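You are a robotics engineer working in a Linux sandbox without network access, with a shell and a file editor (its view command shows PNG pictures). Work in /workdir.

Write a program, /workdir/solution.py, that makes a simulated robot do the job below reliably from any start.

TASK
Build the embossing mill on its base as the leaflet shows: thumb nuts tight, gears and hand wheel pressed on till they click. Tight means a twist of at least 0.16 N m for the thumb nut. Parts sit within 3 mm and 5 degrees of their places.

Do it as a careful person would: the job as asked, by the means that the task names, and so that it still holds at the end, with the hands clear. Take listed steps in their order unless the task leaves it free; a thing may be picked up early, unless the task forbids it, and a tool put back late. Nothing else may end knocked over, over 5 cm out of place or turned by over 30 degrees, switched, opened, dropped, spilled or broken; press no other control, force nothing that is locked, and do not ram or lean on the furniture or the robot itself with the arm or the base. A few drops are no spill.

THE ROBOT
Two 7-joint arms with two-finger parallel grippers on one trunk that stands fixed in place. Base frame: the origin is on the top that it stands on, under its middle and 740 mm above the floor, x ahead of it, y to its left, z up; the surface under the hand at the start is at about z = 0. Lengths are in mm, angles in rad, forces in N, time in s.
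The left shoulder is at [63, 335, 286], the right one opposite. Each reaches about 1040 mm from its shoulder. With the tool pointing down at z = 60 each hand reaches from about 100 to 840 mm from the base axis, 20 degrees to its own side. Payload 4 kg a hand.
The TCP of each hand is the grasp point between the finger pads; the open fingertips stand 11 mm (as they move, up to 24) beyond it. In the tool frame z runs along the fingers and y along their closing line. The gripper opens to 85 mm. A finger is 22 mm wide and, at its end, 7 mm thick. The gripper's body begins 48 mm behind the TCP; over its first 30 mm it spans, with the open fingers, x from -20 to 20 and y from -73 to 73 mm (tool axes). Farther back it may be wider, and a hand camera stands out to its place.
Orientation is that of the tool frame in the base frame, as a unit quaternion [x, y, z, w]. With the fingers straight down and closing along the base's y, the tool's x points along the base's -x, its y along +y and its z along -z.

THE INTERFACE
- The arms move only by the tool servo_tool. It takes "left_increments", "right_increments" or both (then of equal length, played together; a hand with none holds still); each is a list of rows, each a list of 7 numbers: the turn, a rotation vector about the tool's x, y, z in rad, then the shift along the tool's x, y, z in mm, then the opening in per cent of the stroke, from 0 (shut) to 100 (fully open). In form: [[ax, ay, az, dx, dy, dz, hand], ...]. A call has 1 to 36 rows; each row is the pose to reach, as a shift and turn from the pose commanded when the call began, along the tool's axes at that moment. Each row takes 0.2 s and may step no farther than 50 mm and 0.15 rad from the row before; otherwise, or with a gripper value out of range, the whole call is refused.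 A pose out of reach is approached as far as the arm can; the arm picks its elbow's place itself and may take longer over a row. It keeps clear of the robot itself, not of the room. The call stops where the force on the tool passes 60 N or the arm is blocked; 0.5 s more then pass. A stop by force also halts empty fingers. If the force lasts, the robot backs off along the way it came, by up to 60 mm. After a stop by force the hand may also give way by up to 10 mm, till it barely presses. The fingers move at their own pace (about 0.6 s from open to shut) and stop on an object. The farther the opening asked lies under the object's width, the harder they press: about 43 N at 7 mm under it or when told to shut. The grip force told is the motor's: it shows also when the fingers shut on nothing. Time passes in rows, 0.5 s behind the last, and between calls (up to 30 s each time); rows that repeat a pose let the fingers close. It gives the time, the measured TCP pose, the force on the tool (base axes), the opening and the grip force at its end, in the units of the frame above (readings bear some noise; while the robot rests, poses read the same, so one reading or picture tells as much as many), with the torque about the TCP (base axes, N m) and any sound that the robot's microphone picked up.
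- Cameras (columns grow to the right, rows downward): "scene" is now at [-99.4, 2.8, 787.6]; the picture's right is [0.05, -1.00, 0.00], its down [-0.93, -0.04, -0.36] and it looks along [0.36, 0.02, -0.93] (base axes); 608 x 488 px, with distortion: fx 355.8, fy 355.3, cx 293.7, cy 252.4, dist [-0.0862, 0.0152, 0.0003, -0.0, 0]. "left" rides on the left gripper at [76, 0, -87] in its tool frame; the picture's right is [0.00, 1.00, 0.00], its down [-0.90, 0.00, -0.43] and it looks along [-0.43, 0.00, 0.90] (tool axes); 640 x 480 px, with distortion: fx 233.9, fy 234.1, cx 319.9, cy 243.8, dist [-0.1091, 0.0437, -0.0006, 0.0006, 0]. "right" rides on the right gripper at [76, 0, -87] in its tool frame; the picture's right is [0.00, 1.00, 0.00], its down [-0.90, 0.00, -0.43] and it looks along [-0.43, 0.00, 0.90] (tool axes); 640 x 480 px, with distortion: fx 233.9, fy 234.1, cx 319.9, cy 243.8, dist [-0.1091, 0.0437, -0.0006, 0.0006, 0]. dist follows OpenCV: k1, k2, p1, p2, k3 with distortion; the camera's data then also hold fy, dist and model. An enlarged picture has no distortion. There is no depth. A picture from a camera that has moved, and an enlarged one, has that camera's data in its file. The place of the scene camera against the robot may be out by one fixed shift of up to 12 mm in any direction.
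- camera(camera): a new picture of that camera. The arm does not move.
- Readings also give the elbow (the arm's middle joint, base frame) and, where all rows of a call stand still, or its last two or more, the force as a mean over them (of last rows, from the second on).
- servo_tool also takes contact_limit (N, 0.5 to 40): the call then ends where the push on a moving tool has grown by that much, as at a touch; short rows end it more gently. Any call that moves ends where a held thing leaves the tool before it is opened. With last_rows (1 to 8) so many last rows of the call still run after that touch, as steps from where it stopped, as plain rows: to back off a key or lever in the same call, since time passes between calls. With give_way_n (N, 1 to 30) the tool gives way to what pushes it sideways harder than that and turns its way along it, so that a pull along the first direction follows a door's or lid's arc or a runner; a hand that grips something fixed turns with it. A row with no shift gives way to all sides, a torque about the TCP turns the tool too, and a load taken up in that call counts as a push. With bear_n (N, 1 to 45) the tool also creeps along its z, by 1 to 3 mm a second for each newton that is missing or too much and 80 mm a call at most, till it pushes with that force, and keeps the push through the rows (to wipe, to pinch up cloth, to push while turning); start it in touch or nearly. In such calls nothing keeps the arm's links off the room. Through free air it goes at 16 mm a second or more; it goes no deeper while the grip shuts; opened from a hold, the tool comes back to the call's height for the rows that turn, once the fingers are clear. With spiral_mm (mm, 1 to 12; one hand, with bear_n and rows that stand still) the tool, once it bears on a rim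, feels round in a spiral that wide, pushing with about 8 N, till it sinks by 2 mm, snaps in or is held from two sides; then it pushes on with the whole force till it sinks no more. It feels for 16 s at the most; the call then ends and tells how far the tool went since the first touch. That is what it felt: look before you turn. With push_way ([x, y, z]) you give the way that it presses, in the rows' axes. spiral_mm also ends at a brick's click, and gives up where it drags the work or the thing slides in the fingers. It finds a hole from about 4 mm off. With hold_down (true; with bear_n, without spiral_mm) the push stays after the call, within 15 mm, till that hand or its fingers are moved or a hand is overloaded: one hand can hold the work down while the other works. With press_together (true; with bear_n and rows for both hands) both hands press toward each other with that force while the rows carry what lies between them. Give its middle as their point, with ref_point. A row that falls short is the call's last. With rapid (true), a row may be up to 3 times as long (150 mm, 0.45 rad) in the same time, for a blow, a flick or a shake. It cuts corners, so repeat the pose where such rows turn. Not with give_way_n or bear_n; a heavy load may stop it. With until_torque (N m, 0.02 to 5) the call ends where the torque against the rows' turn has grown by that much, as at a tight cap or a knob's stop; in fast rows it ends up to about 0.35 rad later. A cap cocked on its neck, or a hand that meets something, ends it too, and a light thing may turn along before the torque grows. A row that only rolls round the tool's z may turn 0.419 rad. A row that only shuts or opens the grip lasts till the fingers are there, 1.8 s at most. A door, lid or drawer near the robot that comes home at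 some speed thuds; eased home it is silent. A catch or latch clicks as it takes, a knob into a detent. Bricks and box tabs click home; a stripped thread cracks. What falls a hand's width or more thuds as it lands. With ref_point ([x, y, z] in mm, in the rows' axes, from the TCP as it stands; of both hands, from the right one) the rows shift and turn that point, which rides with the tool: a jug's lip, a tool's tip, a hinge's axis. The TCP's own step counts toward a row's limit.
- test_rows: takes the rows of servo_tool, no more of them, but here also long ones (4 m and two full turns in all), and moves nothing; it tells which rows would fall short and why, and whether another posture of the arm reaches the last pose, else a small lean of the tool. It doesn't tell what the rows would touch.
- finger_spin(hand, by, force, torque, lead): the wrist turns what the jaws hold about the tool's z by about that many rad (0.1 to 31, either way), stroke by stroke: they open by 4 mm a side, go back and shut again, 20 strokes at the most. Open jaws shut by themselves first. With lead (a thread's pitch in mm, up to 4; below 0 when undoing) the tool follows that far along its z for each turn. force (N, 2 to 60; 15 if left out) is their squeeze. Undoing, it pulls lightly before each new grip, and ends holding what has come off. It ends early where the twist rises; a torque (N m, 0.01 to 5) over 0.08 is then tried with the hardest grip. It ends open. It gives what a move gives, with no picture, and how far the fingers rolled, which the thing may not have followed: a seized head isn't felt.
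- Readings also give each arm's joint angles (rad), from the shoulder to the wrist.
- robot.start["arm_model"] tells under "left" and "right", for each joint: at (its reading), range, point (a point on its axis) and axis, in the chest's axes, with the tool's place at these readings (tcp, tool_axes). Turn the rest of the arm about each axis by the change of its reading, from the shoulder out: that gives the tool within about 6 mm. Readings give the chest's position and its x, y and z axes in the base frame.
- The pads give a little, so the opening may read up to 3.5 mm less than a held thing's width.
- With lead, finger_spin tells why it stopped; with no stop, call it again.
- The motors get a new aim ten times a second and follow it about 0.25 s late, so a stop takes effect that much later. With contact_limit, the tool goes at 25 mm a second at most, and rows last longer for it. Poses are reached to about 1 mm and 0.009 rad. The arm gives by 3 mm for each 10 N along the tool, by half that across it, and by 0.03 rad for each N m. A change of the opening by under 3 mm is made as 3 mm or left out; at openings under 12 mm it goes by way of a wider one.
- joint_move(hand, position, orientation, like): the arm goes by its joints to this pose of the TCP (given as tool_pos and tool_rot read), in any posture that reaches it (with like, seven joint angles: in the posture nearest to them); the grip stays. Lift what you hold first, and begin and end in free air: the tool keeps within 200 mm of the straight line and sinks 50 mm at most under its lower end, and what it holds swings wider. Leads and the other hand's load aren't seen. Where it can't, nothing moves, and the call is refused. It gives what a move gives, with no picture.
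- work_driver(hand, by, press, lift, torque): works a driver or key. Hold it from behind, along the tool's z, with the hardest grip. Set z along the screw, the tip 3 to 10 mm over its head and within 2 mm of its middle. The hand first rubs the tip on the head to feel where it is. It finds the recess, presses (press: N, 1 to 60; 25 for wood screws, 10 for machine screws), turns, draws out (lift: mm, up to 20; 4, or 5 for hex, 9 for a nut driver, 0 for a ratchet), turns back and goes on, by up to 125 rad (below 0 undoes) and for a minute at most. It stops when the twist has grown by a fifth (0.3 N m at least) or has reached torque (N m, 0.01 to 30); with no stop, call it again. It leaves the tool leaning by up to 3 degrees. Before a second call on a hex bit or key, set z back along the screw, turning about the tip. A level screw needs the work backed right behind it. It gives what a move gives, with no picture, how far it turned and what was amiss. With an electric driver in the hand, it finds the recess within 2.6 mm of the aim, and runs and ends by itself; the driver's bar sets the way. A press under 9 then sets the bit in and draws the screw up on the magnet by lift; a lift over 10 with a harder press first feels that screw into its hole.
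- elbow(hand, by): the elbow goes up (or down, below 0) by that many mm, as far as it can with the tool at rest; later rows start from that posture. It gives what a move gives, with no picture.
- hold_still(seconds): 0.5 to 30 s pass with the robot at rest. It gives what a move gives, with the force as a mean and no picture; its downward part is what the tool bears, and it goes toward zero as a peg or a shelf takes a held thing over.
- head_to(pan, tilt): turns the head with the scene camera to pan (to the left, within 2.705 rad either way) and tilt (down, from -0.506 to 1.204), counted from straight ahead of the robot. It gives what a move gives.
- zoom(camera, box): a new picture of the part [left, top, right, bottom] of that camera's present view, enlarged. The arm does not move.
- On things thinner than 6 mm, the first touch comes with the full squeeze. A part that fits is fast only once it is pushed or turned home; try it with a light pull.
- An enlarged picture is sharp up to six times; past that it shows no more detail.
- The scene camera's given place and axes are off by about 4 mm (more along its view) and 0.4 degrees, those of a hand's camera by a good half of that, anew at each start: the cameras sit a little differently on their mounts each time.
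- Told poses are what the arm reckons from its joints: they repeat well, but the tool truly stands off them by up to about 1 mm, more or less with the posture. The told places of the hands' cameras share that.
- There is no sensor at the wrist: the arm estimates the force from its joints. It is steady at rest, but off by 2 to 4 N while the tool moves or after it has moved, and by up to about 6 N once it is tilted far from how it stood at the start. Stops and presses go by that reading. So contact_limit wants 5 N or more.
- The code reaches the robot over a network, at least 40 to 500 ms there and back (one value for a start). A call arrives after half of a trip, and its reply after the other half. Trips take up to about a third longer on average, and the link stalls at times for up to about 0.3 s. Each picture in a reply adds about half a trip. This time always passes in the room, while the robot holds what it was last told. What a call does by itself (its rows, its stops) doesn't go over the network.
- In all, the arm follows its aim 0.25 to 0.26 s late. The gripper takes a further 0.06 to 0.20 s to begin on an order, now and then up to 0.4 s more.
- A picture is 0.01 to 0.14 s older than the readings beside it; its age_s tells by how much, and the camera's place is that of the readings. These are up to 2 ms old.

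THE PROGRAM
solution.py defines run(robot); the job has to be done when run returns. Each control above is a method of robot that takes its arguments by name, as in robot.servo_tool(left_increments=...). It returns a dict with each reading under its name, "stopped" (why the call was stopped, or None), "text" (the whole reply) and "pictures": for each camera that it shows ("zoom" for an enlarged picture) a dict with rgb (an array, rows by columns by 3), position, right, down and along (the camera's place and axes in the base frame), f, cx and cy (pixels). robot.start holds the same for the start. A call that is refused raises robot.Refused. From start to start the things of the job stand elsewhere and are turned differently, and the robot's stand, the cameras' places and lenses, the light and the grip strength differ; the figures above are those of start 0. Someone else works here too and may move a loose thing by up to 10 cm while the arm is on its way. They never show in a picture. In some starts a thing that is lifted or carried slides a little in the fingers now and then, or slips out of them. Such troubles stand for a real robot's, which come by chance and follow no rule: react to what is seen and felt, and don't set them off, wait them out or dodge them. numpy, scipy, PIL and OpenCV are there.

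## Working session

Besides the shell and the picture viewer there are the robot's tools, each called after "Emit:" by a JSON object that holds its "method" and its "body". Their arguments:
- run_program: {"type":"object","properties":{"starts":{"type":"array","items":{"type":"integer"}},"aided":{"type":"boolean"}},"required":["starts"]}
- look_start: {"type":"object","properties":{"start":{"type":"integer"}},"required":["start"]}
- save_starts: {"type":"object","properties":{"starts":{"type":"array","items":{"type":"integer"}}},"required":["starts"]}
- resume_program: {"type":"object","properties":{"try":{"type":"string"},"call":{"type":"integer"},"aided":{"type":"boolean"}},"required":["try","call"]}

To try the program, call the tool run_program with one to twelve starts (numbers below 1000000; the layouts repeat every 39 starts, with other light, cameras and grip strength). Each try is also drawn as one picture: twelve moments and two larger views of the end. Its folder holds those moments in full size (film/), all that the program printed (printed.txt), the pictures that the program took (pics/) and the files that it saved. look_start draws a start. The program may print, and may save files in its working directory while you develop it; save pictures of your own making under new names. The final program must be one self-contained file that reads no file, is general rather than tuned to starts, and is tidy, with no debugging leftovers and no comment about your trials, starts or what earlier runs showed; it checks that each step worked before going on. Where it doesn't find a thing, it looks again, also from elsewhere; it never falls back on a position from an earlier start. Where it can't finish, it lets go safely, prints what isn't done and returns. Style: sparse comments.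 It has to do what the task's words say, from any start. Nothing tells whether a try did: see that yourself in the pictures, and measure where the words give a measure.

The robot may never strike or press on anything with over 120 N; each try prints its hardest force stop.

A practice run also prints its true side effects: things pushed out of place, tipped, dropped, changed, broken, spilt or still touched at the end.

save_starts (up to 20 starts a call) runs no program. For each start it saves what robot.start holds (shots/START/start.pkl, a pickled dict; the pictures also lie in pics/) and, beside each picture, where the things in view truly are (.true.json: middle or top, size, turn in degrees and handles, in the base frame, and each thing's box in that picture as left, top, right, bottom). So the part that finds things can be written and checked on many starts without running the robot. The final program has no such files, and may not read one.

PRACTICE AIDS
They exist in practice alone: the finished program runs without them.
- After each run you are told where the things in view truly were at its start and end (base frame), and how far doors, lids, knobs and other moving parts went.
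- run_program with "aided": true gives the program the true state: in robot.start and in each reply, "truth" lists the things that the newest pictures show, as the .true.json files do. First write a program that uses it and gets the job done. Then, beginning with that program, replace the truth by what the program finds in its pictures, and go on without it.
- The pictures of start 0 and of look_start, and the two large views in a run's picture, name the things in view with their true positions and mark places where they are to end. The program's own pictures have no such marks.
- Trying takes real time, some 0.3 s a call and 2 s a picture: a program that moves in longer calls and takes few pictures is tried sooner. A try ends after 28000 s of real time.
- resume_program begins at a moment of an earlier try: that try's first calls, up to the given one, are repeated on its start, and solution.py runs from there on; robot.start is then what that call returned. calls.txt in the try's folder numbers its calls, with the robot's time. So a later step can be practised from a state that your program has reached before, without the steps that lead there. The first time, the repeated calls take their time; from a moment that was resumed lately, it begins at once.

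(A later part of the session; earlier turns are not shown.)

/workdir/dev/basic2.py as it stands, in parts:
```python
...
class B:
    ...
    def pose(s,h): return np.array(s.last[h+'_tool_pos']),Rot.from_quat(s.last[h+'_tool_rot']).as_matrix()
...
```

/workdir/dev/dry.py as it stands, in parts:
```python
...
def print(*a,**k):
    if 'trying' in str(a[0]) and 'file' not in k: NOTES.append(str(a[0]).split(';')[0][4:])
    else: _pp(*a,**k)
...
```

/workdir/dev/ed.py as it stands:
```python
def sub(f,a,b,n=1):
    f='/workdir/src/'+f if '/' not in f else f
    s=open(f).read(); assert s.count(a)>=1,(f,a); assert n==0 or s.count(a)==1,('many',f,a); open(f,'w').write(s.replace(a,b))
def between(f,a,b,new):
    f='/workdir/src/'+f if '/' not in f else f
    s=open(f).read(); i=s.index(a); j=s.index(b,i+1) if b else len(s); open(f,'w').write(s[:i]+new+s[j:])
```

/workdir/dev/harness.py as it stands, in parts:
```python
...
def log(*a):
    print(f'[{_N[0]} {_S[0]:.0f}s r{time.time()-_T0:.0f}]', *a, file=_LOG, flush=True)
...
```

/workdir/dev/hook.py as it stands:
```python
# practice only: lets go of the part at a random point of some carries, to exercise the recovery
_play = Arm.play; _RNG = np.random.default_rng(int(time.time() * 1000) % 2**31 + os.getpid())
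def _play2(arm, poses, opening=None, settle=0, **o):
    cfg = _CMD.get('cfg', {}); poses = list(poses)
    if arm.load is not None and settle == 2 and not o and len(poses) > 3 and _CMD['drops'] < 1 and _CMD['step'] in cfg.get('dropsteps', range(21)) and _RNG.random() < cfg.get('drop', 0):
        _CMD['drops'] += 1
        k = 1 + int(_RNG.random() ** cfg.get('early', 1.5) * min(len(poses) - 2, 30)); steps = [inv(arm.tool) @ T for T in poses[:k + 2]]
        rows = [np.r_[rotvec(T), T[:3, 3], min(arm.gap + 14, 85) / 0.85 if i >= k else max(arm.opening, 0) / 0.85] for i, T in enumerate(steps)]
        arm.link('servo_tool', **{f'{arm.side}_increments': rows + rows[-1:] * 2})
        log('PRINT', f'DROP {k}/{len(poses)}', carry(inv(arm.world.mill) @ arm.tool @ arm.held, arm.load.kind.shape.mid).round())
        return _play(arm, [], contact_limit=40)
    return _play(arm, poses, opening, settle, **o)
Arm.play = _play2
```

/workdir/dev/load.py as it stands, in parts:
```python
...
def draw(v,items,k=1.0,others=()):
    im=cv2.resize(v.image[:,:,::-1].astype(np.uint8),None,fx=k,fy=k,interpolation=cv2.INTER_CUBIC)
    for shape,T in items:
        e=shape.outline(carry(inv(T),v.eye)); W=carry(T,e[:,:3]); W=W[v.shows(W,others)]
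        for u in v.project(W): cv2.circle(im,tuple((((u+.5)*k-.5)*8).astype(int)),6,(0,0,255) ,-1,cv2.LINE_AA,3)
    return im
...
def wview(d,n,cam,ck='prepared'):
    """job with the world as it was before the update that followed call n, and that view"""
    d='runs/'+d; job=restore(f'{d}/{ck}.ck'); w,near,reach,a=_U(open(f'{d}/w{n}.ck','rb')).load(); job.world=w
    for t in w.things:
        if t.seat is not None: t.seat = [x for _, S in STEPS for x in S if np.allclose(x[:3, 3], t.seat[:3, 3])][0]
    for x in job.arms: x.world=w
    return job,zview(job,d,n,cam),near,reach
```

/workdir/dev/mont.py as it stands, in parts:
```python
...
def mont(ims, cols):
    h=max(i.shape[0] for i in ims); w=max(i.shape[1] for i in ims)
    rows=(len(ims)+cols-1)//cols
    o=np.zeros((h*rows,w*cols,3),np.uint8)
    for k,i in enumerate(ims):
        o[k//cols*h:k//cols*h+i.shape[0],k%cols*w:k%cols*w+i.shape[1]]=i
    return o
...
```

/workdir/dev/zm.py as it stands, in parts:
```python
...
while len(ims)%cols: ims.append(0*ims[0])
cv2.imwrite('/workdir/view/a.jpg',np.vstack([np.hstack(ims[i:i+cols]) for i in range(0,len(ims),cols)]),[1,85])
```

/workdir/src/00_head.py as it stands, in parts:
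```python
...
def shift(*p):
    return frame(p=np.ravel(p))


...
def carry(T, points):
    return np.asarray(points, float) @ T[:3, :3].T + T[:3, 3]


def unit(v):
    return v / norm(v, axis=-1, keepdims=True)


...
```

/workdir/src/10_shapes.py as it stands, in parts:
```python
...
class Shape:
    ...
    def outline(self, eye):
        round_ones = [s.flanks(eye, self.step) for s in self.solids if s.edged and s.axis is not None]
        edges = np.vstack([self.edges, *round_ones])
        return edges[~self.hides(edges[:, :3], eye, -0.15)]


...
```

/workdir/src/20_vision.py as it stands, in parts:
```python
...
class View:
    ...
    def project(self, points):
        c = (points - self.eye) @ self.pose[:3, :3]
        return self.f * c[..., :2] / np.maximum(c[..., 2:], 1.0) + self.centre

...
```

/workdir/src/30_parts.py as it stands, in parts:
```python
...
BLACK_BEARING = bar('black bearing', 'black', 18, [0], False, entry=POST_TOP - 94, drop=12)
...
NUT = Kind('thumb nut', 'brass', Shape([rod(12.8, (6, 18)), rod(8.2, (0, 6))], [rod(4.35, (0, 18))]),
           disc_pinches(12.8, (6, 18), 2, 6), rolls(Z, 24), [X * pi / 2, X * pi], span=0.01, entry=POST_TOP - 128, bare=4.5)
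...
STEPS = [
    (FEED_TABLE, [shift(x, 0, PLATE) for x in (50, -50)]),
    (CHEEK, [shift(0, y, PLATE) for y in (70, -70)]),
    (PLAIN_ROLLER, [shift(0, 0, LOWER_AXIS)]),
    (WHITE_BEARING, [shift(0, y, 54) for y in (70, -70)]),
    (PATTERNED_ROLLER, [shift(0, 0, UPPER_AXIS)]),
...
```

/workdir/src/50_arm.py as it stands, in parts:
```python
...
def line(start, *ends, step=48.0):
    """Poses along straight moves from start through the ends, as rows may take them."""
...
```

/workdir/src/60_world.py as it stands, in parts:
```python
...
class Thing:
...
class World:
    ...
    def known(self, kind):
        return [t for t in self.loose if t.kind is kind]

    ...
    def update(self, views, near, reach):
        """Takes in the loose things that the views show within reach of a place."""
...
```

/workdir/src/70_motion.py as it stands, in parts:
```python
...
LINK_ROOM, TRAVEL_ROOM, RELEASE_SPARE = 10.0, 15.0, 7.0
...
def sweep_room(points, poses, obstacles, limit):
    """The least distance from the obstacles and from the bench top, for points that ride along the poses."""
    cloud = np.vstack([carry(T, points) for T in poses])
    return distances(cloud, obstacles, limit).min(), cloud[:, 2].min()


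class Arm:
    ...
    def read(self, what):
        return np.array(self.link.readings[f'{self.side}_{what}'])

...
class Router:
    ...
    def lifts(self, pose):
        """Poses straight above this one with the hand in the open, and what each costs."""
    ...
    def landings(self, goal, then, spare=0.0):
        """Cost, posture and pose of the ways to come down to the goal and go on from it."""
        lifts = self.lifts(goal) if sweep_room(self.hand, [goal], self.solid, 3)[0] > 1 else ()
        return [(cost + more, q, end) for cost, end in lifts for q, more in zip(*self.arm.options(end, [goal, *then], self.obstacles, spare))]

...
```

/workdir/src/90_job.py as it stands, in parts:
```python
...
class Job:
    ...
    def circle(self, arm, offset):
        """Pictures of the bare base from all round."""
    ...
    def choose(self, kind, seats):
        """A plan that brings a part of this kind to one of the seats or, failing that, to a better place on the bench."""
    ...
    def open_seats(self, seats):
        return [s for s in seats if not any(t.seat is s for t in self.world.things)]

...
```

```bash
cd /workdir; export OMP_NUM_THREADS=1; cat > /tmp/e2.py <<'EOF'
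exec(open('/workdir/dev/ed.py').read())
between('70_motion.py', "    def lifts(self, pose):", "    def landings(", '''    def lifts(self, pose, lean=0.0):
        """Poses above this one with the hand in the open, and what each costs; beside a wall the way up leans off it."""
        found, below, inward = [], pose, unit((self.arm.world.mill - pose)[:3, 3] * (1, 1, 0) + 1e-6)
        least = min(sweep_room(self.hand, [pose], self.solid, 3)[0] - 2, 1)
        for level in [pose[2, 3]] + [z for z in (90, 120, 150, 200, 250, 320, 420) if z > pose[2, 3] + 10]:
            lifted = shift((level - pose[2, 3]) * (Z + lean * inward)) @ pose
            if sweep_room(self.hand, [below] + line(below, lifted, step=20), self.solid, 3)[0] < least:
                break
            room, lowest = sweep_room(self.body, [lifted], self.solid, 20)
            if min(room, lowest) > TRAVEL_ROOM:
                found.append(((level - pose[2, 3]) / 300 + max(70 - lowest, 0) / 25, lifted))
            below = lifted
        return found or ([] if lean else self.lifts(pose, 0.3))

''')
EOF
python3 /tmp/e2.py; cat > /tmp/t58.py <<'EOF'
exec(open('/workdir/dev/load.py').read())
job,v,near,reach=wview('030_start58',442,'left','p16')
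w=job.world
for t in w.things: t.sure=5.
w.memory=[]
w.update([v],near,reach)
t=w.known(NUT)[0]; job.fresh=[t]
t0=time.time()
plan,seat=job.choose(NUT,job.open_seats(dict(STEPS)[NUT])); print(plan and plan.cost,time.time()-t0)
EOF
python3 /tmp/t58.py; cat dev/dry.py; cat /tmp/dry1.txt
```

```text
[439 0s r1] update 4  [('thumb nut', 683.3, -430.5, 12.8, 144, 'r1t90', 1.41)]
[439 0s r3] choose ('thumb nut', 'left', 6.02, 'grasp', array([ 26.18,  12.21,   9.  , -47.62, -95.51,  95.51]), 'tilt', 53, 'open', np.int64(34), 'rel', 0.0, 'RELOCATE') (2.7s)
6.016212602099758 2.663865804672241
# kinematic dry run of the whole job on a layout
exec(open('/workdir/dev/feas.py').read().split("if __name__")[0])
import io, random
VERB='-v' in sys.argv
if not VERB: _LOG=io.StringIO()
_pp=print
def print(*a,**k):
    if 'trying' in str(a[0]) and 'file' not in k: NOTES.append(str(a[0]).split(';')[0][4:])
    else: _pp(*a,**k)
NOTES=[]
class Fake:
    class Refused(Exception): pass
    def __init__(s,job): s.job=job; s.rows=0; s.notes=[]; s.width=None
    def out(s,arm,q,gap=None,stopped=None):
        T=arm.chain.fk(q)[0][0]; r={f'{arm.side}_joint angles':q.tolist(),f'{arm.side}_tool_pos':T[:3,3].round(2).tolist(),f'{arm.side}_tool_rot':Rotation.from_matrix(T[:3,:3]).as_quat().tolist(),'stopped':stopped,'text':'','time_s':s.rows*0.2}
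        if gap is not None: r[f'{arm.side}_finger_gap']=round(gap,1)
        return r
    def servo_tool(s,left_increments=None,right_increments=None,**o):
        arm=s.job.arms[left_increments is None]; rows=np.array(left_increments or right_increments); q=arm.q[None]; T0=arm.tool; stopped=None; track=[]
        for r in rows:
            G=T0@frame(Rotation.from_rotvec(r[:3]).as_matrix(),r[3:6]); A=arm.chain.fk(q)[0][0]
            for t in (0.5,1):
                q,miss=arm.chain.reach(q,between(A,G,t))
            if (q>arm.chain.hi).any() or (q<arm.chain.lo).any() or miss[0]>3: stopped='limit'; q=np.clip(q,arm.chain.lo,arm.chain.hi); s.notes.append('LIMIT'); break
            track.append(q[0]); s.rows+=1
        s.rows+=3
        if track:
            c=arm.chain.clearance(np.array(track),arm.obstacles()).min()
            if c<3: s.notes.append(f'link{c:.0f}')
        gap=rows[-1,6]*0.85
        if s.width and gap<s.width-3 and (arm.load is not None or len(rows)==1): gap=s.width
        return s.out(arm,q[0],gap,stopped)
    def joint_move(s,hand,position,orientation,like):
        arm=s.job.arms[hand=='right']; s.notes.append('JM'); return s.out(arm,np.array(like))
    def finger_spin(s,hand,**k):
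        arm=s.job.arms[hand=='right']; return s.out(arm,arm.q,38,'twist')
    def elbow(s,hand,by):
        arm=s.job.arms[hand=='right']; q=arm.q[None]; T=arm.tool; s.rows+=8; s.notes.append('e')
        for _ in range(60):
            _,P,A=arm.chain.fk(q); J=np.c_[np.cross(A[0],T[:3,3]-P[0])/300,A[0]].T; n=np.linalg.svd(J)[2][-1]*0.04
            c=[arm.chain.reach(q+k*n,T)[0] for k in (1,-1)]; z=[arm.chain.fk(x)[1][0,3,2] for x in c]; k=int(np.argmax(z))
            if z[k]<P[0,3,2]+0.05 or arm.chain.margin(c[k])[0]<0: break
            q=c[k]
        return s.out(arm,q[0])
Arm.look=lambda *a,**k:None
LOST=[]
_fg=World.forget
def _fg2(w,t):
    if t in w.things: LOST.append(t)
    _fg(w,t)
World.forget=_fg2
def _insp(self,arm,place,radius=120,stray=None):
    w=self.world; old=[t for t in w.loose+LOST if norm((t.middle-place)[:2])<radius]; self.fresh=[copy.copy(t) for t in old]
    LOST[:]=[t for t in LOST if t not in old]; w.things=[t for t in w.things if t not in old]+self.fresh
    for t in self.fresh: t.score=1.5; t.pose=shift(0,0,(t.kind.rests[t.kind.rest_of(t.pose)]@np.r_[t.kind.shape.mid,1])[2]-t.middle[2])@t.pose
    return self.fresh
Arm.look_round=lambda *a:[]
def _srch(self,kind,last,count=1):
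    for a in self.arms: a.park()
    self.world.things+=LOST; LOST.clear(); NOTES.append('search')
Job.search=_srch
def FINDPUSH(s):
    p=next(s.pushes(),None)
    if p is None: NOTES.append("NOPUSH")
    elif angle(p[2],s.arm.tool)>0.05: NOTES.append("otherpush"); s.arm.travel(p[1],[p[2]],p[0])
Fitting.home=lambda s:True; Fitting.seen_within=lambda s,h:True; Clicking.home=lambda s:(FINDPUSH(s),True)[1]
Job.inspect=_insp; Arm.sight_load=lambda s:0.8; Fitting.sight_seat=lambda s:None; Fitting.offset=lambda s:(0.8,np.eye(4))
exec(open('/workdir/dev/dry_patch.py').read())
_ch=Job.choose
def _ch2(self,*a):
    r=_ch(self,*a); self.link.robot.width=r[0] and r[0].grasp.width; self.lastplan=r; return r
Job.choose=_ch2
def dry(s,prep=None):
    N0=_N[0]; LOST.clear(); job=fake(s); w=job.world; f=job.link.robot=Fake(job); out=[]; T0=time.time()
    for t in w.things: t.score=1.3
    for a in job.arms: a.parked=False
    try:
        for arm in reversed(job.arms): job.use(arm); n=len(list(job.circle(arm,0))); out.append(f'c{n}')
        job.arms[0].park()
    except Trouble as e: out.append(f'**prep {e}**')
    out+=f.notes; f.notes=[]
    if prep: prep(job)
    t0=time.time(); job.set_down=lambda p:(out.append('EARLY '+p.thing.kind.name),Job.set_down(job,p)); job.make_way(); out.append(f'way{time.time()-t0:.0f}s')
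    for kind,seats in STEPS:
        for _ in seats:
            t0=time.time(); r0=f.rows; n=[0]; sd=job.set_down
            def sd2(p): n[0]+=1; Job.set_down(job,p)
            job.set_down=sd2
            try:
                job.fit(kind,job.open_seats(seats)); p=job.lastplan[0]; tilt=np.degrees(np.arccos(np.clip(-(p.seat@p.twin@p.grasp.pose)[2,2],-1,1)))
                out.append(f'{kind.name.split()[0][:4]}:{p.arm.side[0]}'+(f't{tilt:.0f}' if tilt>1 else '')+(f'r{p.release:.0f}' if p.release else '')+'+'*n[0])
            except (Trouble,Hopeless) as e:
                w.things+=LOST; LOST.clear(); th=[t for t in w.loose if t.kind is kind][0]; out.append(f'**{kind.name}{"(made)"*hasattr(th,"made")} {th.middle[:2].round()} {e}**')
                if VERB: traceback.print_exc()
                th.seat=job.open_seats(seats)[0]; th.pose=w.mill@th.seat
                for a in job.arms: a.load=None
            f.notes+=NOTES; NOTES.clear()
            if f.notes: out[-1]+='['+','.join(f.notes)+']'; f.notes=[]
            if time.time()-t0>8: out[-1]+=f'({time.time()-t0:.0f}s)'
    print(s,f'{time.time()-T0:.0f}s {f.rows*0.2:.0f}sim {_N[0]-N0}calls',' '.join(out),flush=True)
if __name__=='__main__':
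    for s in [int(a) for a in sys.argv[1:] if a[0]!='-']: dry(s)
2 73s 435sim 257calls c4 c4 way6s feed:r feed:rt10 side:r side:l plai:lr21(10s) whit:r whit:r patt:r blac:rr10 blac:rt10r12 pres:r pres:r top:r thum:rt45(9s) thum:r thum:r thum:rt10 yell:rt80[otherpush] blue:rt61(12s) hand:rt73
6 113s 481sim 272calls c4 c4 way1s feed:r feed:l side:l side:l plai:lt10r22 whit:l whit:l+(11s) patt:lt10 blac:lr10 blac:rr10 pres:r pres:r top:r thum:r thum:r thum:r(10s) thum:rt29(9s) yell:rt90(12s) blue:rt74+(39s) hand:rt73
7 57s 452sim 255calls c4 c4 way1s feed:l feed:l side:l side:l plai:lr21(8s) whit:l whit:r patt:r blac:lt10r11 blac:lr10 pres:l pres:l top:r thum:r thum:r thum:l thum:rt10 yell:rt70 blue:rt73 hand:rt73
15 75s 471sim 268calls c4 c4 way1s feed:r feed:rt10 side:r side:l+(11s) plai:lr21 whit:l whit:r patt:r blac:rr10 blac:rr10 pres:r pres:l top:r thum:r thum:l(9s) thum:l(8s) thum:lt10 yell:rt76 blue:rt74(9s) hand:rt73
18 58s 452sim 261calls c4 c4 EARLY side cheek way4s feed:l feed:l side:l side:lr3 plai:rr18(8s) whit:r whit:l patt:lt10 blac:lr10 blac:lr10 pres:l pres:r top:r thum:r thum:r thum:rt20 thum:rt20 yell:rt90(8s) blue:rt74 hand:rt73
21 50s 436sim 239calls c4 c4 way2s feed:l feed:l side:r side:rt45r8 plai:rr18 whit:r whit:l patt:lt10 blac:lr10 blac:lr10 pres:l pres:r top:r thum:l thum:r thum:r thum:r yell:rt90 blue:rt74 hand:rt73
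```

```bash
cd /workdir; ls -lt dev | head -30; grep -l "made" dev/*.py; cat dev/dry_patch.py
```

```text
total 204
-rw-r--r-- 1 agent agent 5815 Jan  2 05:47 dry.py
-rw-r--r-- 1 agent agent 1273 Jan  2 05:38 exp.py
-rw-r--r-- 1 agent agent 2709 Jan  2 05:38 exp_029.py
-rw-r--r-- 1 agent agent   45 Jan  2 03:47 cfg.txt
-rw-r--r-- 1 agent agent 1289 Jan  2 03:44 main_steps.py
-rw-r--r-- 1 agent agent 1471 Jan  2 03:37 stv.py
-rw-r--r-- 1 agent agent 6613 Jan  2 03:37 harness.py
-rw-r--r-- 1 agent agent 2712 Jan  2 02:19 load.py
-rw-r--r-- 1 agent agent  609 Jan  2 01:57 zm.py
-rw-r--r-- 1 agent agent 1122 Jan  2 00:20 hook.py
-rw-r--r-- 1 agent agent 1022 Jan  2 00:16 surv.py
-rw-r--r-- 1 agent agent 2065 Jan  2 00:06 ups.py
-rw-r--r-- 1 agent agent   44 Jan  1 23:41 dry_patch.py
-rwxr-xr-x 1 agent agent  511 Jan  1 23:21 l
-rw-r--r-- 1 agent agent 1541 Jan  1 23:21 sl.py
-rw-r--r-- 1 agent agent  558 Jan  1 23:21 zs.py
-rw-r--r-- 1 agent agent 1801 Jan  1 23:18 rol.py
-rwxr-xr-x 1 agent agent 1553 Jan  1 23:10 s
-rw-r--r-- 1 agent agent  371 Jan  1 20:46 ed.py
-rw-r--r-- 1 agent agent  919 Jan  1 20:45 t10.py
-rw-r--r-- 1 agent agent  787 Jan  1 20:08 t7.py
-rw-r--r-- 1 agent agent  976 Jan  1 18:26 t9.py
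-rw-r--r-- 1 agent agent  791 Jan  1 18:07 t8.py
-rw-r--r-- 1 agent agent  180 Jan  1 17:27 main_exp.py
-rw-r--r-- 1 agent agent  991 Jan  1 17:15 t5.py
-rw-r--r-- 1 agent agent  949 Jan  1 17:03 t6.py
-rw-r--r-- 1 agent agent 2012 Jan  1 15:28 feas.py
drwxr-xr-x 2 agent agent 4096 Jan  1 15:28 worlds
-rw-r--r-- 1 agent agent 1675 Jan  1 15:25 mkworlds.py
dev/dry.py
dev/feas.py
Screwing.enter=lambda s:s.advance(7,11,3,6)
```

```bash
cd /workdir; cat dev/ups.py; cat dev/main_steps.py; cat dev/harness.py
```

```text
# planner stress: one part lies anywhere, any way up.  dev/ups.py SEED0 SEED1 [kindname]
exec(open('/workdir/dev/dry.py').read().split("if __name__=='__main__':\n    for s in [int")[0])
ORDER=[(k,s) for k,S in STEPS for s in S]
def case(seed,only=None):
    rng=np.random.default_rng(seed); s=int(rng.integers(39)); LOST.clear(); NOTES.clear(); job=fake(s); w=job.world; f=job.link.robot=Fake(job)
    idx=[i for i,(k,_) in enumerate(ORDER) if only in (None,k.name.split()[0])]; n=idx[rng.integers(len(idx))]
    for t in w.things: t.score=1.3
    for k,seat in ORDER[:n]:
        t=w.known(k)[0]; t.seat=seat; t.pose=w.mill@seat
    kind=ORDER[n][0]; th=w.known(kind)[0]; home=th.middle
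    for t in w.known(kind)[1:]: t.kind=copy.copy(kind)
    rest=int(rng.integers(len(kind.rests))); L=kind.laid(rest)
    while True:
        c=home+rng.uniform(0,1)*(w.mill[:3,3]-home)+rng.normal(0,[30,80,160][rng.integers(3)],3)
        th.pose=shift(*c[:2],0)@turn(Z*rng.uniform(0,7))@L[rng.integers(len(L))]
        if w.over_bench(th.points,5).all() and th.overlap(w.obstacles(th)+[a.chain.column() for a in job.arms])<-0.5: break
    for a in job.arms: a.parked=False
    for a in job.arms: a.park()
    return job,kind,th,rest,s,n
if __name__=='__main__':
  A=[a for a in sys.argv[1:] if a[0]!='-']
  for seed in range(int(A[0]),int(A[1])):
    job,kind,th,rest,s,n=case(seed,A[2] if len(A)>2 else None); w=job.world; ev=[]; t0=time.time()
    job.set_down=lambda p:(ev.append(f'R{p.thing.kind.rest_of(p.seat@p.twin)}'),Job.set_down(job,p))
    job.shove=lambda t:(ev.append('S'),Job.shove(job,t))
    head=f'{seed} L{s} {n+1}:{kind.name[:7]} r{rest} at{th.middle[:2].round()} mill{distances(th.points,w.built[:1],300).min():.0f} sh{min(norm((th.middle-a.chain.shoulder)[:2]) for a in job.arms):.0f}'
    try: job.fit(kind,job.open_seats([S for k,S in STEPS if k is kind][0])); r='ok'
    except (Trouble,Hopeless) as e: r=f'**{e}**'
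    print(head,r,' '.join(ev),collections.Counter(NOTES+job.link.robot.notes).most_common(3) or '',f'{time.time()-t0:.0f}s',flush=True)
def run(robot):
    _ROBOT[0] = robot
    cfg = eval(open('/workdir/dev/cfg.txt').read())
    try:
        if cfg.get('from'): job = restore('/workdir/runs/' + cfg['from'] + '.ck')
        else:
            job = Job(robot); job.prepare(); save(job, 'prepared')
            log('mill', pv(job.world.mill), 'bench', job.world.bench.ravel(), 'corr', [pv(c.correction) for c in (job.arms[0].camera, job.arms[1].camera, job.head)])
        if not cfg.get('from'): log('===== 0 way'); _CMD.update(cfg=cfg, step=0, drops=0); job.make_way(); save(job, 'p0')
        n = 0
        for kind, seats in STEPS:
            for k in range(len(seats)):
                n += 1
                if n > cfg.get('upto', 20): return
                if n in cfg.get('skip', ()) or len(job.open_seats(seats)) < len(seats) - k: continue
                log('=====', n, kind.name); _CMD.update(cap=_N[0] + cfg.get('cap', 220), tcap=min(time.time() + cfg.get('tcap', 1500), _T0 + cfg.get('total', 7200)), step=n, cfg=cfg, drops=0)
                log('RESULT', job.fit(kind, job.open_seats(seats))); save(job, f'p{n}')
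        job.clear_hands(); log('DONE'); _print('DONE', _T0, time.time())
    except Exception:
        log(traceback.format_exc()); _print('EXC', traceback.format_exc()[-150:], _T0, time.time())


# ======== dev harness
import pickle, time, os, traceback, sys
np.set_printoptions(precision=2, suppress=True, linewidth=200)
_LOG = sys.stdout if '_OFFLINE' in globals() else open('log.txt', 'w'); _N = [0]; _T0 = time.time(); _S = [0.0]; _ROBOT = [None]; _CMD = {}
def log(*a):
    print(f'[{_N[0]} {_S[0]:.0f}s r{time.time()-_T0:.0f}]', *a, file=_LOG, flush=True)
_print = print
def print(*a, **k):
    if 'file' in k: _print(*a, **k)
    elif '_OFFLINE' in globals(): _print(*a, **k)
    else: log('PRINT', *a)
def pv(T): return np.r_[T[:3, 3], np.degrees(rotvec(T))]
_call = Link.__call__
def _logged(self, control, **arguments):
    try: r = _call(self, control, **arguments)
    except Trouble as e: log('REFUSED', e); raise
    _N[0] += 1; _S[0] = r.get('time_s', _S[0])
    hard = [l for l in r.get('text', '').split('\n') if 'hardest' in l]
    if hard and hard != _CMD.get('hard'): _CMD['hard'] = hard; log('PRINT', 'LEAN', hard[0][-8:])
    if _N[0] > _CMD.get('cap', 1e9) or time.time() > _CMD.get('tcap', 1e18): raise RuntimeError('CAP')
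    if control == 'zoom':
        p = dict(r['pictures']['zoom']); p['rgb'] = cv2.imencode('.jpg', p['rgb'], [1, 97])[1]; p['readings'] = {k: v for k, v in self.readings.items() if k not in ('pictures', 'text', 'arm_model')}
        pickle.dump(p, open(f'z{_N[0]}.pkl', 'wb')); log('zoom', arguments['camera'], arguments['box'])
    else:
        h = arguments.get('hand') or ('left' if 'left_increments' in arguments else 'right')
        n = len(arguments.get(h + '_increments', ()))
        R = self.readings
        M = frame(Rotation.from_quat(R[h + '_tool_rot']).as_matrix(), R[h + '_tool_pos'])
        if n and not r['stopped'] and h in _CMD and 'bear_n' not in arguments: row = arguments[h + '_increments'][-1]; _CMD[h] = _CMD[h] @ shift(row[3:6]) @ turn(row[:3])
        else: _CMD[h] = M
        err = np.r_[(M - _CMD[h])[:3, 3], np.degrees(rotvec(M @ inv(_CMD[h])))].round(1)
        log(control, h, n, {k: v for k, v in arguments.items() if 'increments' not in k and k not in ('hand', 'position', 'orientation')}, R[h + '_tool_pos'], 'gap', R[h + '_finger_gap'], 'F', R[h + '_wrist_force'], 'err', err, 'STOP ' + r['stopped'] if r['stopped'] else '', ('HEARD ' + str(r['heard'])) if r.get('heard') else '')
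        if control not in ('servo_tool',) or r['stopped'] or set(arguments) - {h + '_increments', 'contact_limit'} or 'click' in r['text'] or 'thud' in r['text']: log('   text:', ' | '.join(l for l in r['text'].split('\n') if not l.startswith(('left_', 'right_', 'chest', 'head', 'time_s'))))
    return r
Link.__call__ = _logged
class _P(pickle.Pickler):
    def persistent_id(self, o):
        if o is _ROBOT[0]: return '@robot'
        if isinstance(o, np.ndarray):
            for i, (_, seats) in enumerate(STEPS):
                for j, x in enumerate(seats):
                    if x is o: return f'STEPS[{i}][1][{j}]'
        if isinstance(o, (type, Kind, Shape)):
            for k, v in globals().items():
                if v is o: return k
class _U(pickle.Unpickler):
    def persistent_load(self, k): return _ROBOT[0] if k == '@robot' else eval(k)
def save(job, name):
    job.link.readings.pop('pictures', None)
    _P(open(name + '.ck', 'wb')).dump((job, _N[0])); log('CKPT', name, 'call', _N[0])
def restore(path):
    job, _N[0] = _U(open(path, 'rb')).load(); job.link.clicks = 0
    for a in job.arms: a.setbacks = []
    job.world.upset = set(); job.doubts = []
    for t in job.world.things:
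        if t.seat is not None: t.seat = [x for _, S in STEPS for x in S if np.allclose(x[:3, 3], t.seat[:3, 3])][0]
    job.link.readings.update(_ROBOT[0].start); return job
_update = World.update
def _upd(self, views, near, reach, *a, **k):
    if '_OFFLINE' not in globals(): _P(open(f'w{_N[0]}.ck', 'wb')).dump((self, near, reach, a))
    seen = _update(self, views, near, reach, *a, **k)
    log('update', len(self.loose), 'STRAY' * bool(a and a[0]), [(t.kind.name, *t.middle.round(1).tolist(), round(float(np.degrees(np.arctan2(t.pose[1, 0], t.pose[0, 0])))), f'r{t.kind.rest_of(t.pose)}t{np.degrees(np.arccos(np.clip(t.pose[2, 2], -1, 1))):.0f}', round(float(t.score), 2)) for t in seen])
    return seen
World.update = _upd

_trace = World.trace
def _tr(self, views, kind, *a):
    if '_OFFLINE' not in globals(): _P(open(f't{_N[0]}.ck', 'wb')).dump((self, kind, len(views), a))
    t0 = time.time(); seen = _trace(self, views, kind, *a)
    log('trace', kind.name, len(views), [(*t.middle.round(1).tolist(), f'r{t.kind.rest_of(t.pose)}t{np.degrees(np.arccos(np.clip(t.pose[2, 2], -1, 1))):.0f}', round(float(t.score), 2)) for t in seen], f'({time.time()-t0:.0f}s)')
    return seen
World.trace = _tr

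def _wrap(cls, name, fmt):
    f = getattr(cls, name)
    def g(self, *a, **k):
        t = time.time(); r = f(self, *a, **k); log(name, fmt(self, r, *a, **k), f'({time.time()-t:.1f}s)'); return r
    setattr(cls, name, g)
_wrap(Job, 'choose', lambda s, r, *a: r[0] and (r[0].thing.kind.name, r[0].arm.side, round(float(r[0].cost), 2), 'grasp', pv(r[0].grasp.pose), 'tilt', round(float(np.degrees(np.arccos(np.clip(-(r[0].thing.pose @ r[0].grasp.pose)[2, 2], -1, 1))))), 'open', r[0].opening, 'rel', round(float(r[0].release), 1), 'RELOCATE' if r[1] is None else r[1][:3, 3]))
_sl = Arm.sight_load
def _sl2(arm):
    h = arm.held; r = _sl(arm); c = arm.load.kind.shape.mid
    log('sight_load', r if r is None else np.round(r, 2), 'moved', carry(arm.held, c) - carry(h, c), np.degrees(rotvec(arm.held @ inv(h))), 'at', carry(arm.held, c)); return r
Arm.sight_load = _sl2
_sh = Job.shove
def _sh2(job, t): log('PRINT', 'SHOVE', t.middle); return _sh(job, t)
Job.shove = _sh2
_se = Job.search
def _se2(job, *a): log('PRINT', 'SEARCH'); return _se(job, *a)
Job.search = _se2
_ts = Screwing.take_square
def _ts2(f): log('PRINT', 'SQUARE', pv(inv(f.arm.held))); return _ts(f)
Screwing.take_square = _ts2
_wrap(Fitting, 'sight_seat', lambda s, r, *a: (pv(inv(s.world.mill @ s.seat) @ s.place), 'part', pv(inv(s.place) @ s.arm.tool @ s.arm.held @ inv(s.plan.twin))))
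_wrap(Fitting, 'advance', lambda s, r, *a: (r, a, 'part', pv(inv(s.place) @ s.arm.tool @ s.arm.held @ inv(s.plan.twin))))
_wrap(Fitting, 'offset', lambda s, r: (s.kind.name, round(float(r[0]), 2), pv(r[1])))
_wrap(Fitting, 'push', lambda s, r, *a: ('felt', round(float(s.felt), 1)))
_pr = Arm.press
def _pr2(arm, *a, **k):
    r = _pr(arm, *a, **k); log('pressed', round(float(r), 2), 'moment', arm.read('moment')); return r
Arm.press = _pr2
if os.path.exists('/workdir/dev/hook.py') and '_OFFLINE' not in globals(): exec(open('/workdir/dev/hook.py').read())
```

```bash
cd /workdir; grep -n "black bearing\|=====" runs/030_start53/log.txt | cut -c1-230 | sed -n '/===== 10/,/===== 12/p' | head -40; echo; grep -n "black bearing\|=====" runs/030_start69/log.txt | cut -c1-230 | sed -n '/===== 9/,/===== 11/p' | head -40
```

```text
376:[229 624s r1380] ===== 10 black bearing
377:[229 624s r1382] choose ('black bearing', 'left', 5.02, 'grasp', array([-6.56, 18.65,  9.  , 88.03, 22.03, 22.03]), 'tilt', 29, 'open', np.float64(34.0), 'rel', 0.0, 'RELOCATE') (1.7s)
382:[233 638s r1395] update 11  [('black bearing', 383.4, 326.0, 10.0, -127, 'r2t89', 1.69)]
383:[233 638s r1397] choose ('black bearing', 'left', 3.17, 'grasp', array([-7.14, 18.62,  9.  , 87.81, 23.23, 23.23]), 'tilt', 29, 'open', np.float64(34.0), 'rel', 0.0, 'RELOCATE') (1.4s)
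391:[238 649s r1407] PRINT the black bearing left the fingers; trying again
397:[243 658s r1418] update 11  [('pressure pad', 507.8, 437.3, 3.9, 102, 'r0t0', 1.65), ('black bearing', 324.7, 334.9, 9.8, 33, 'r2t90', 1.53)]
405:[250 668s r1445] trace black bearing 4 [(324.6, 335.3, 9.7, 'r2t90', 1.48)] (17s)
406:[250 668s r1446] choose ('black bearing', 'left', 4.6, 'grasp', array([   6.91,   18.64,    9.  ,  -28.74, -111.  ,  111.  ]), 'tilt', 29, 'open', np.float64(34.0), 'rel', 0.0, 'RELOCATE') (1.2s)
410:[253 688s r1465] update 11  [('black bearing', 324.2, 335.0, 9.9, 33, 'r2t90', 1.51)]
411:[253 688s r1466] choose ('black bearing', 'left', 3.31, 'grasp', array([   6.9 ,   18.64,    9.  ,  -28.72, -111.01,  111.01]), 'tilt', 29, 'open', np.float64(34.0), 'rel', 0.0, 'RELOCATE') (1.1s)
415:[256 697s r1473] PRINT the fingers did not close on the black bearing; trying again
421:[261 707s r1490] update 11  [('black bearing', 252.9, 392.6, 9.9, 39, 'r2t90', 1.68), ('pressure pad', 508.0, 437.7, 3.9, 101, 'r0t0', 1.3)]
429:[268 718s r1517] trace black bearing 4 [(252.6, 392.8, 9.4, 'r2t90', 1.61)] (16s)
430:[268 718s r1519] choose ('black bearing', 'left', 4.63, 'grasp', array([   6.97,   18.78,    9.  ,  -28.7 , -111.02,  111.02]), 'tilt', 29, 'open', np.float64(34.0), 'rel', 0.0, 'RELOCATE') (1.6s)
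434:[271 736s r1535] update 11  [('black bearing', 252.3, 392.5, 10.0, 39, 'r2t90', 1.64)]
435:[271 736s r1536] choose ('black bearing', 'left', 3.32, 'grasp', array([   6.9 ,   18.64,    9.  ,  -28.72, -111.01,  111.01]), 'tilt', 29, 'open', np.float64(34.0), 'rel', 0.0, 'RELOCATE') (1.2s)
450:[282 762s r1567] choose ('black bearing', 'right', 6.56, 'grasp', array([ 47.75,   0.  ,  17.47, 161.11,   0.  , -80.27]), 'tilt', 37, 'open', np.float64(36.0), 'rel', 0.0, array([ 0., 70., 94.])) (0.3s)
456:[287 783s r1586] update 11  [('black bearing', 324.1, 502.4, 42.1, -13, 'r1t90', 1.85)]
457:[287 783s r1587] choose ('black bearing', 'left', 5.31, 'grasp', array([-47.77,  -0.  ,  17.45, 161.09,   0.  ,  80.32]), 'tilt', 37, 'open', np.float64(36.0), 'rel', 0.0, array([ 0., 70., 94.])) (1.1s)
462:[291 799s r1603] update 11  [('black bearing', 322.9, 500.7, 41.0, -5, 'r1t90', 1.66)]
463:[291 799s r1603] choose ('black bearing', 'left', 3.51, 'grasp', array([ -47.76,   -0.  ,   17.46, -161.1 ,   -0.  ,  -80.29]), 'tilt', 37, 'open', np.float64(36.0), 'rel', 0.0, array([ 0., 70., 94.])) (0.5s)
483:[304 827s r1652] offset ('black bearing', 0.81, array([ 0.86,  0.78,  5.26, -0.11,  0.11,  0.32])) (1.2s)
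494:[309 838s r1670] ===== 11 pressure pad
524:[327 875s r1733] ===== 12 pressure pad

1291:[825 2808s r4537] ===== 9 black bearing
1292:[825 2808s r4539] choose ('black bearing', 'right', 4.45, 'grasp', array([   0.  ,   -0.  ,   31.58, -180.  ,    0.  ,    0.02]), 'tilt', 0, 'open', np.float64(36.0), 'rel', 9.9, array([ 0., 70., 94.])) (1.7s)
1295:[827 2814s r4545] update 10  [('black bearing', 351.3, 5.7, 8.5, 8, 'r0t0', 1.63), ('pressure pad', 245.8, 54.8, 3.8, 92, 'r0t0', 1.01)]
1296:[827 2814s r4545] choose ('black bearing', 'right', 3.11, 'grasp', array([   0.02,    0.  ,   31.58, -180.  ,    0.  ,    0.08]), 'tilt', 0, 'open', np.float64(36.0), 'rel', 9.9, array([ 0., 70., 94.])) (0.6s)
1318:[840 2835s r4580] offset ('black bearing', 0.85, array([ 0.5 , -0.07, -0.96, -0.01,  0.75,  0.27])) (0.7s)
1321:[840 2835s r4580] ===== 10 black bearing
1322:[840 2835s r4581] choose ('black bearing', 'left', 4.98, 'grasp', array([   0.19,   -0.  ,   31.66,    0.  , -179.51,   -0.  ]), 'tilt', 0, 'open', np.float64(36.0), 'rel', 9.8, array([  0., -70.,  94.])) (0.6s)
1327:[844 2847s r4592] update 9  [('black bearing', 576.0, 300.0, 8.6, 91, 'r0t0', 1.74)]
1328:[844 2847s r4593] choose ('black bearing', 'left', 3.17, 'grasp', array([ -0.01,   0.  ,  31.58,  -0.  , 179.97,   0.  ]), 'tilt', 0, 'open', np.float64(36.0), 'rel', 9.9, array([  0., -70.,  94.])) (0.4s)
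1332:[847 2852s r4597] PRINT the fingers did not close on the black bearing; trying again
1338:[852 2860s r4608] update 9  [('pressure pad', 452.7, 184.6, 3.7, 55, 'r0t0', 1.68), ('black bearing', 626.9, 341.7, 8.8, 88, 'r0t0', 1.67)]
1346:[859 2868s r4626] trace black bearing 4 [(626.6, 341.4, 9.2, 'r0t0', 1.71)] (10s)
1347:[859 2868s r4626] choose ('black bearing', 'left', 4.39, 'grasp', array([ -0.07,  -0.  ,  31.61,   0.  , 179.81,   0.  ]), 'tilt', 0, 'open', np.float64(36.0), 'rel', 9.8, array([  0., -70.,  94.])) (0.3s)
1351:[862 2882s r4639] update 9  [('black bearing', 626.3, 341.5, 8.7, 89, 'r0t0', 1.73)]
1352:[862 2882s r4639] choose ('black bearing', 'left', 3.18, 'grasp', array([ -0.08,   0.  ,  31.61,  -0.  , 179.79,   0.  ]), 'tilt', 0, 'open', np.float64(36.0), 'rel', 9.8, array([  0., -70.,  94.])) (0.4s)
1360:[867 2890s r4648] PRINT the black bearing left the fingers; trying again
1366:[872 2898s r4658] update 9  [('black bearing', 590.6, 339.3, 10.9, -75, 'r2t90', 1.79), ('pressure pad', 452.6, 184.4, 3.7, 55, 'r0t0', 1.77)]
1374:[879 2906s r4677] trace black bearing 4 [(590.5, 339.8, 10.3, 'r2t90', 1.7)] (11s)
1375:[879 2906s r4678] choose ('black bearing', 'left', 3.97, 'grasp', array([  7.23,  18.62,   9.  ,  87.77, -23.41, -23.41]), 'tilt', 29, 'open', np.float64(34.0), 'rel', 0.0, 'RELOCATE') (1.3s)
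1379:[882 2923s r4692] update 9  [('black bearing', 590.5, 341.0, 9.9, -75, 'r2t90', 1.73)]
1380:[882 2923s r4694] choose ('black bearing', 'left', 2.72, 'grasp', array([  7.02,  18.63,   9.  ,  87.85, -22.98, -22.98]), 'tilt', 29, 'open', np.float64(34.0), 'rel', 0.0, 'RELOCATE') (1.4s)
1388:[887 2939s r4716] PRINT the black bearing left the fingers; trying again
1394:[892 2950s r4729] update 9  [('pressure pad', 452.3, 184.7, 3.8, 55, 'r0t0', 1.75), ('pressure pad', 246.3, 56.0, 3.9, 91, 'r0t0', 1.68), ('black bearing', 469.4, 22.8, 42.0, -17, 'r1t90', 1.4)]
1402:[899 2958s r4747] trace black bearing 4 [(468.2, 22.6, 42.1, 'r1t91', 1.5)] (10s)
1403:[899 2958s r4747] choose ('black bearing', 'right', 5.57, 'grasp', array([-47.28,  -0.  ,  17.27,   0.  , 118.13,   0.  ]), 'tilt', 29, 'open', np.float64(36.0), 'rel', 0.0, array([  0., -70.,  94.])) (0.4s)
1408:[903 2982s r4766] update 9  [('black bearing', 469.1, 20.6, 41.9, -175, 'r1t90', 1.7)]
1409:[903 2982s r4766] choose ('black bearing', 'right', 3.35, 'grasp', array([-47.75,   0.  ,  17.48,   0.  , 127.05,   0.  ]), 'tilt', 37, 'open', np.float64(36.0), 'rel', 0.0, array([  0., -70.,  94.])) (0.3s)
1412:[905 2990s r4775] update 9  [('black bearing', 467.7, 21.2, 40.8, 174, 'r1t90', 1.79)]
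1413:[905 2990s r4775] choose ('black bearing', 'right', 3.05, 'grasp', array([-47.76,  -0.  ,  17.46,  -0.  , 127.02,   0.  ]), 'tilt', 37, 'open', np.float64(36.0), 'rel', 0.0, array([  0., -70.,  94.])) (0.3s)
1421:[910 2999s r4784] PRINT the black bearing left the fingers; trying again
1427:[915 3008s r4794] update 9  [('pressure pad', 451.8, 182.7, 3.7, 55, 'r0t0', 1.78), ('pressure pad', 245.3, 54.6, 3.9, 91, 'r0t0', 1.67), ('black bearing', 474.6, -50.1, 8.8, 67, 'r0t0', 1.57)]
1435:[922 3016s r4811] trace black bearing 4 [(474.3, -50.1, 8.1, 'r0t0', 1.53)] (9s)
1436:[922 3016s r4812] choose ('black bearing', 'right', 4.5, 'grasp', array([  0.01,   0.  ,  31.58, 180.  ,  -0.  ,  -0.03]), 'tilt', 0, 'open', np.float64(36.0), 'rel', 9.9, array([  0., -70.,  94.])) (0.4s)
1440:[925 3030s r4825] update 9  [('black bearing', 475.1, -49.6, 8.7, 67, 'r0t0', 1.66)]
1441:[925 3030s r4825] choose ('black bearing', 'right', 3.22, 'grasp', array([  0.  ,  -0.  ,  31.58, 180.  ,  -0.  ,  -0.02]), 'tilt', 0, 'open', np.float64(36.0), 'rel', 9.9, array([  0., -70.,  94.])) (0.2s)
1460:[938 3047s r4853] offset ('black bearing', 0.81, array([ 0.2 , -0.08,  4.26,  0.02,  0.84,  0.02])) (0.7s)
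1471:[944 3056s r4869] offset ('black bearing', 0.85, array([-0.21,  0.06,  3.06,  0.11,  1.04, -0.68])) (0.7s)
1482:[950 3066s r4885] offset ('black bearing', 0.87, array([-0.46, -0.37,  1.33,  0.16,  0.69, -0.14])) (0.8s)
1485:[950 3066s r4885] ===== 11 pressure pad
```

```bash
cd /workdir; export OMP_NUM_THREADS=1; cat > /tmp/tg.py <<'EOF'
exec(open('/workdir/dev/load.py').read())
import re,io
World.memory=[]; Thing.sure=5.0
_LOG=io.StringIO()
ims=[]
def side_of(run,n):
    for l in open(f'/workdir/runs/{run}/log.txt'):
        if l.startswith(f'[{n} ') and '] zoom' in l: return l.split()[4]
for run,ns in (('030_start53',[233,243,253,261,271,287,291]),('030_start69',[872,882,892,903,905,915,925])):
    for n in ns:
        job,v,near,reach=wview(run,n,side_of(run,n)); w=job.world; w.memory=[]; w.upset.add(BLACK_BEARING)
        seen=[t for t in w.update([v],near,reach) if t.kind is BLACK_BEARING]
        for t in seen[:1]:
            print(run,n,t.middle,'groove faces',-t.pose[:3,2],'sure',round(t.sure,1),round(t.score,2))
            im=draw(v,[(t.kind.groove,t.pose)],1); c=v.project(t.middle); s=int(60*v.f/norm(t.middle-v.eye))
            M=np.float32([[1,0,s-c[0]],[0,1,s-c[1]]])*(160/s); im2=cv2.warpAffine(v.image[:,:,::-1],M,(320,320),flags=cv2.INTER_CUBIC); im2=np.uint8(255*(np.clip(im2,0,255)/255)**.6)
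            e=t.kind.groove.outline(carry(inv(t.pose),v.eye))
            for u in v.project(carry(t.pose,e[:,:3])): cv2.circle(im2,tuple(((M[:,:2]@u+M[:,2])*8).astype(int)),5,(0,0,255),-1,cv2.LINE_AA,3)
            cv2.putText(im2,f'{run[-2:]} {n} {t.sure:.1f}',(5,20),0,.6,(0,0,255),2); ims.append(im2)
cv2.imwrite('/workdir/view/a.jpg',mont(ims,5),[1,90])
EOF
python3 /tmp/tg.py
```

```text
030_start53 233 [383.37 326.01  10.05] groove faces [ 0.8  -0.6  -0.02] sure 3.6 1.67
030_start53 243 [324.7  334.92   9.84] groove faces [-0.55  0.83 -0.  ] sure 2.7 1.53
030_start53 253 [324.18 334.95   9.9 ] groove faces [-0.55  0.84 -0.  ] sure 2.6 1.49
030_start53 261 [252.91 392.58   9.85] groove faces [-0.63  0.78 -0.  ] sure 1.9 1.67
030_start53 271 [252.33 392.44  10.03] groove faces [-0.63  0.78  0.  ] sure 3.6 1.63
030_start53 287 [324.13 502.31  42.12] groove faces [ 0.71  0.71 -0.  ] sure 0.0 1.81
030_start53 291 [322.89 500.72  41.03] groove faces [0.71 0.71 0.  ] sure 6 1.67
030_start69 872 [590.6  339.23  10.96] groove faces [ 0.96  0.27 -0.01] sure 0.6 1.74
030_start69 882 [590.43 340.99   9.8 ] groove faces [0.96 0.27 0.01] sure 5.5 1.72
030_start69 892 [469.43  22.81  41.96] groove faces [-1.   -0.07 -0.  ] sure 0.3 1.37
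030_start69 905 [467.74  21.18  40.85] groove faces [ 1.    0.07 -0.  ] sure 0.0 1.74
030_start69 915 [474.65 -49.94   8.87] groove faces [ 0. -0.  1.] sure 1.4 1.54
030_start69 925 [475.07 -49.63   8.75] groove faces [-0.  0.  1.] sure 6 1.63
```

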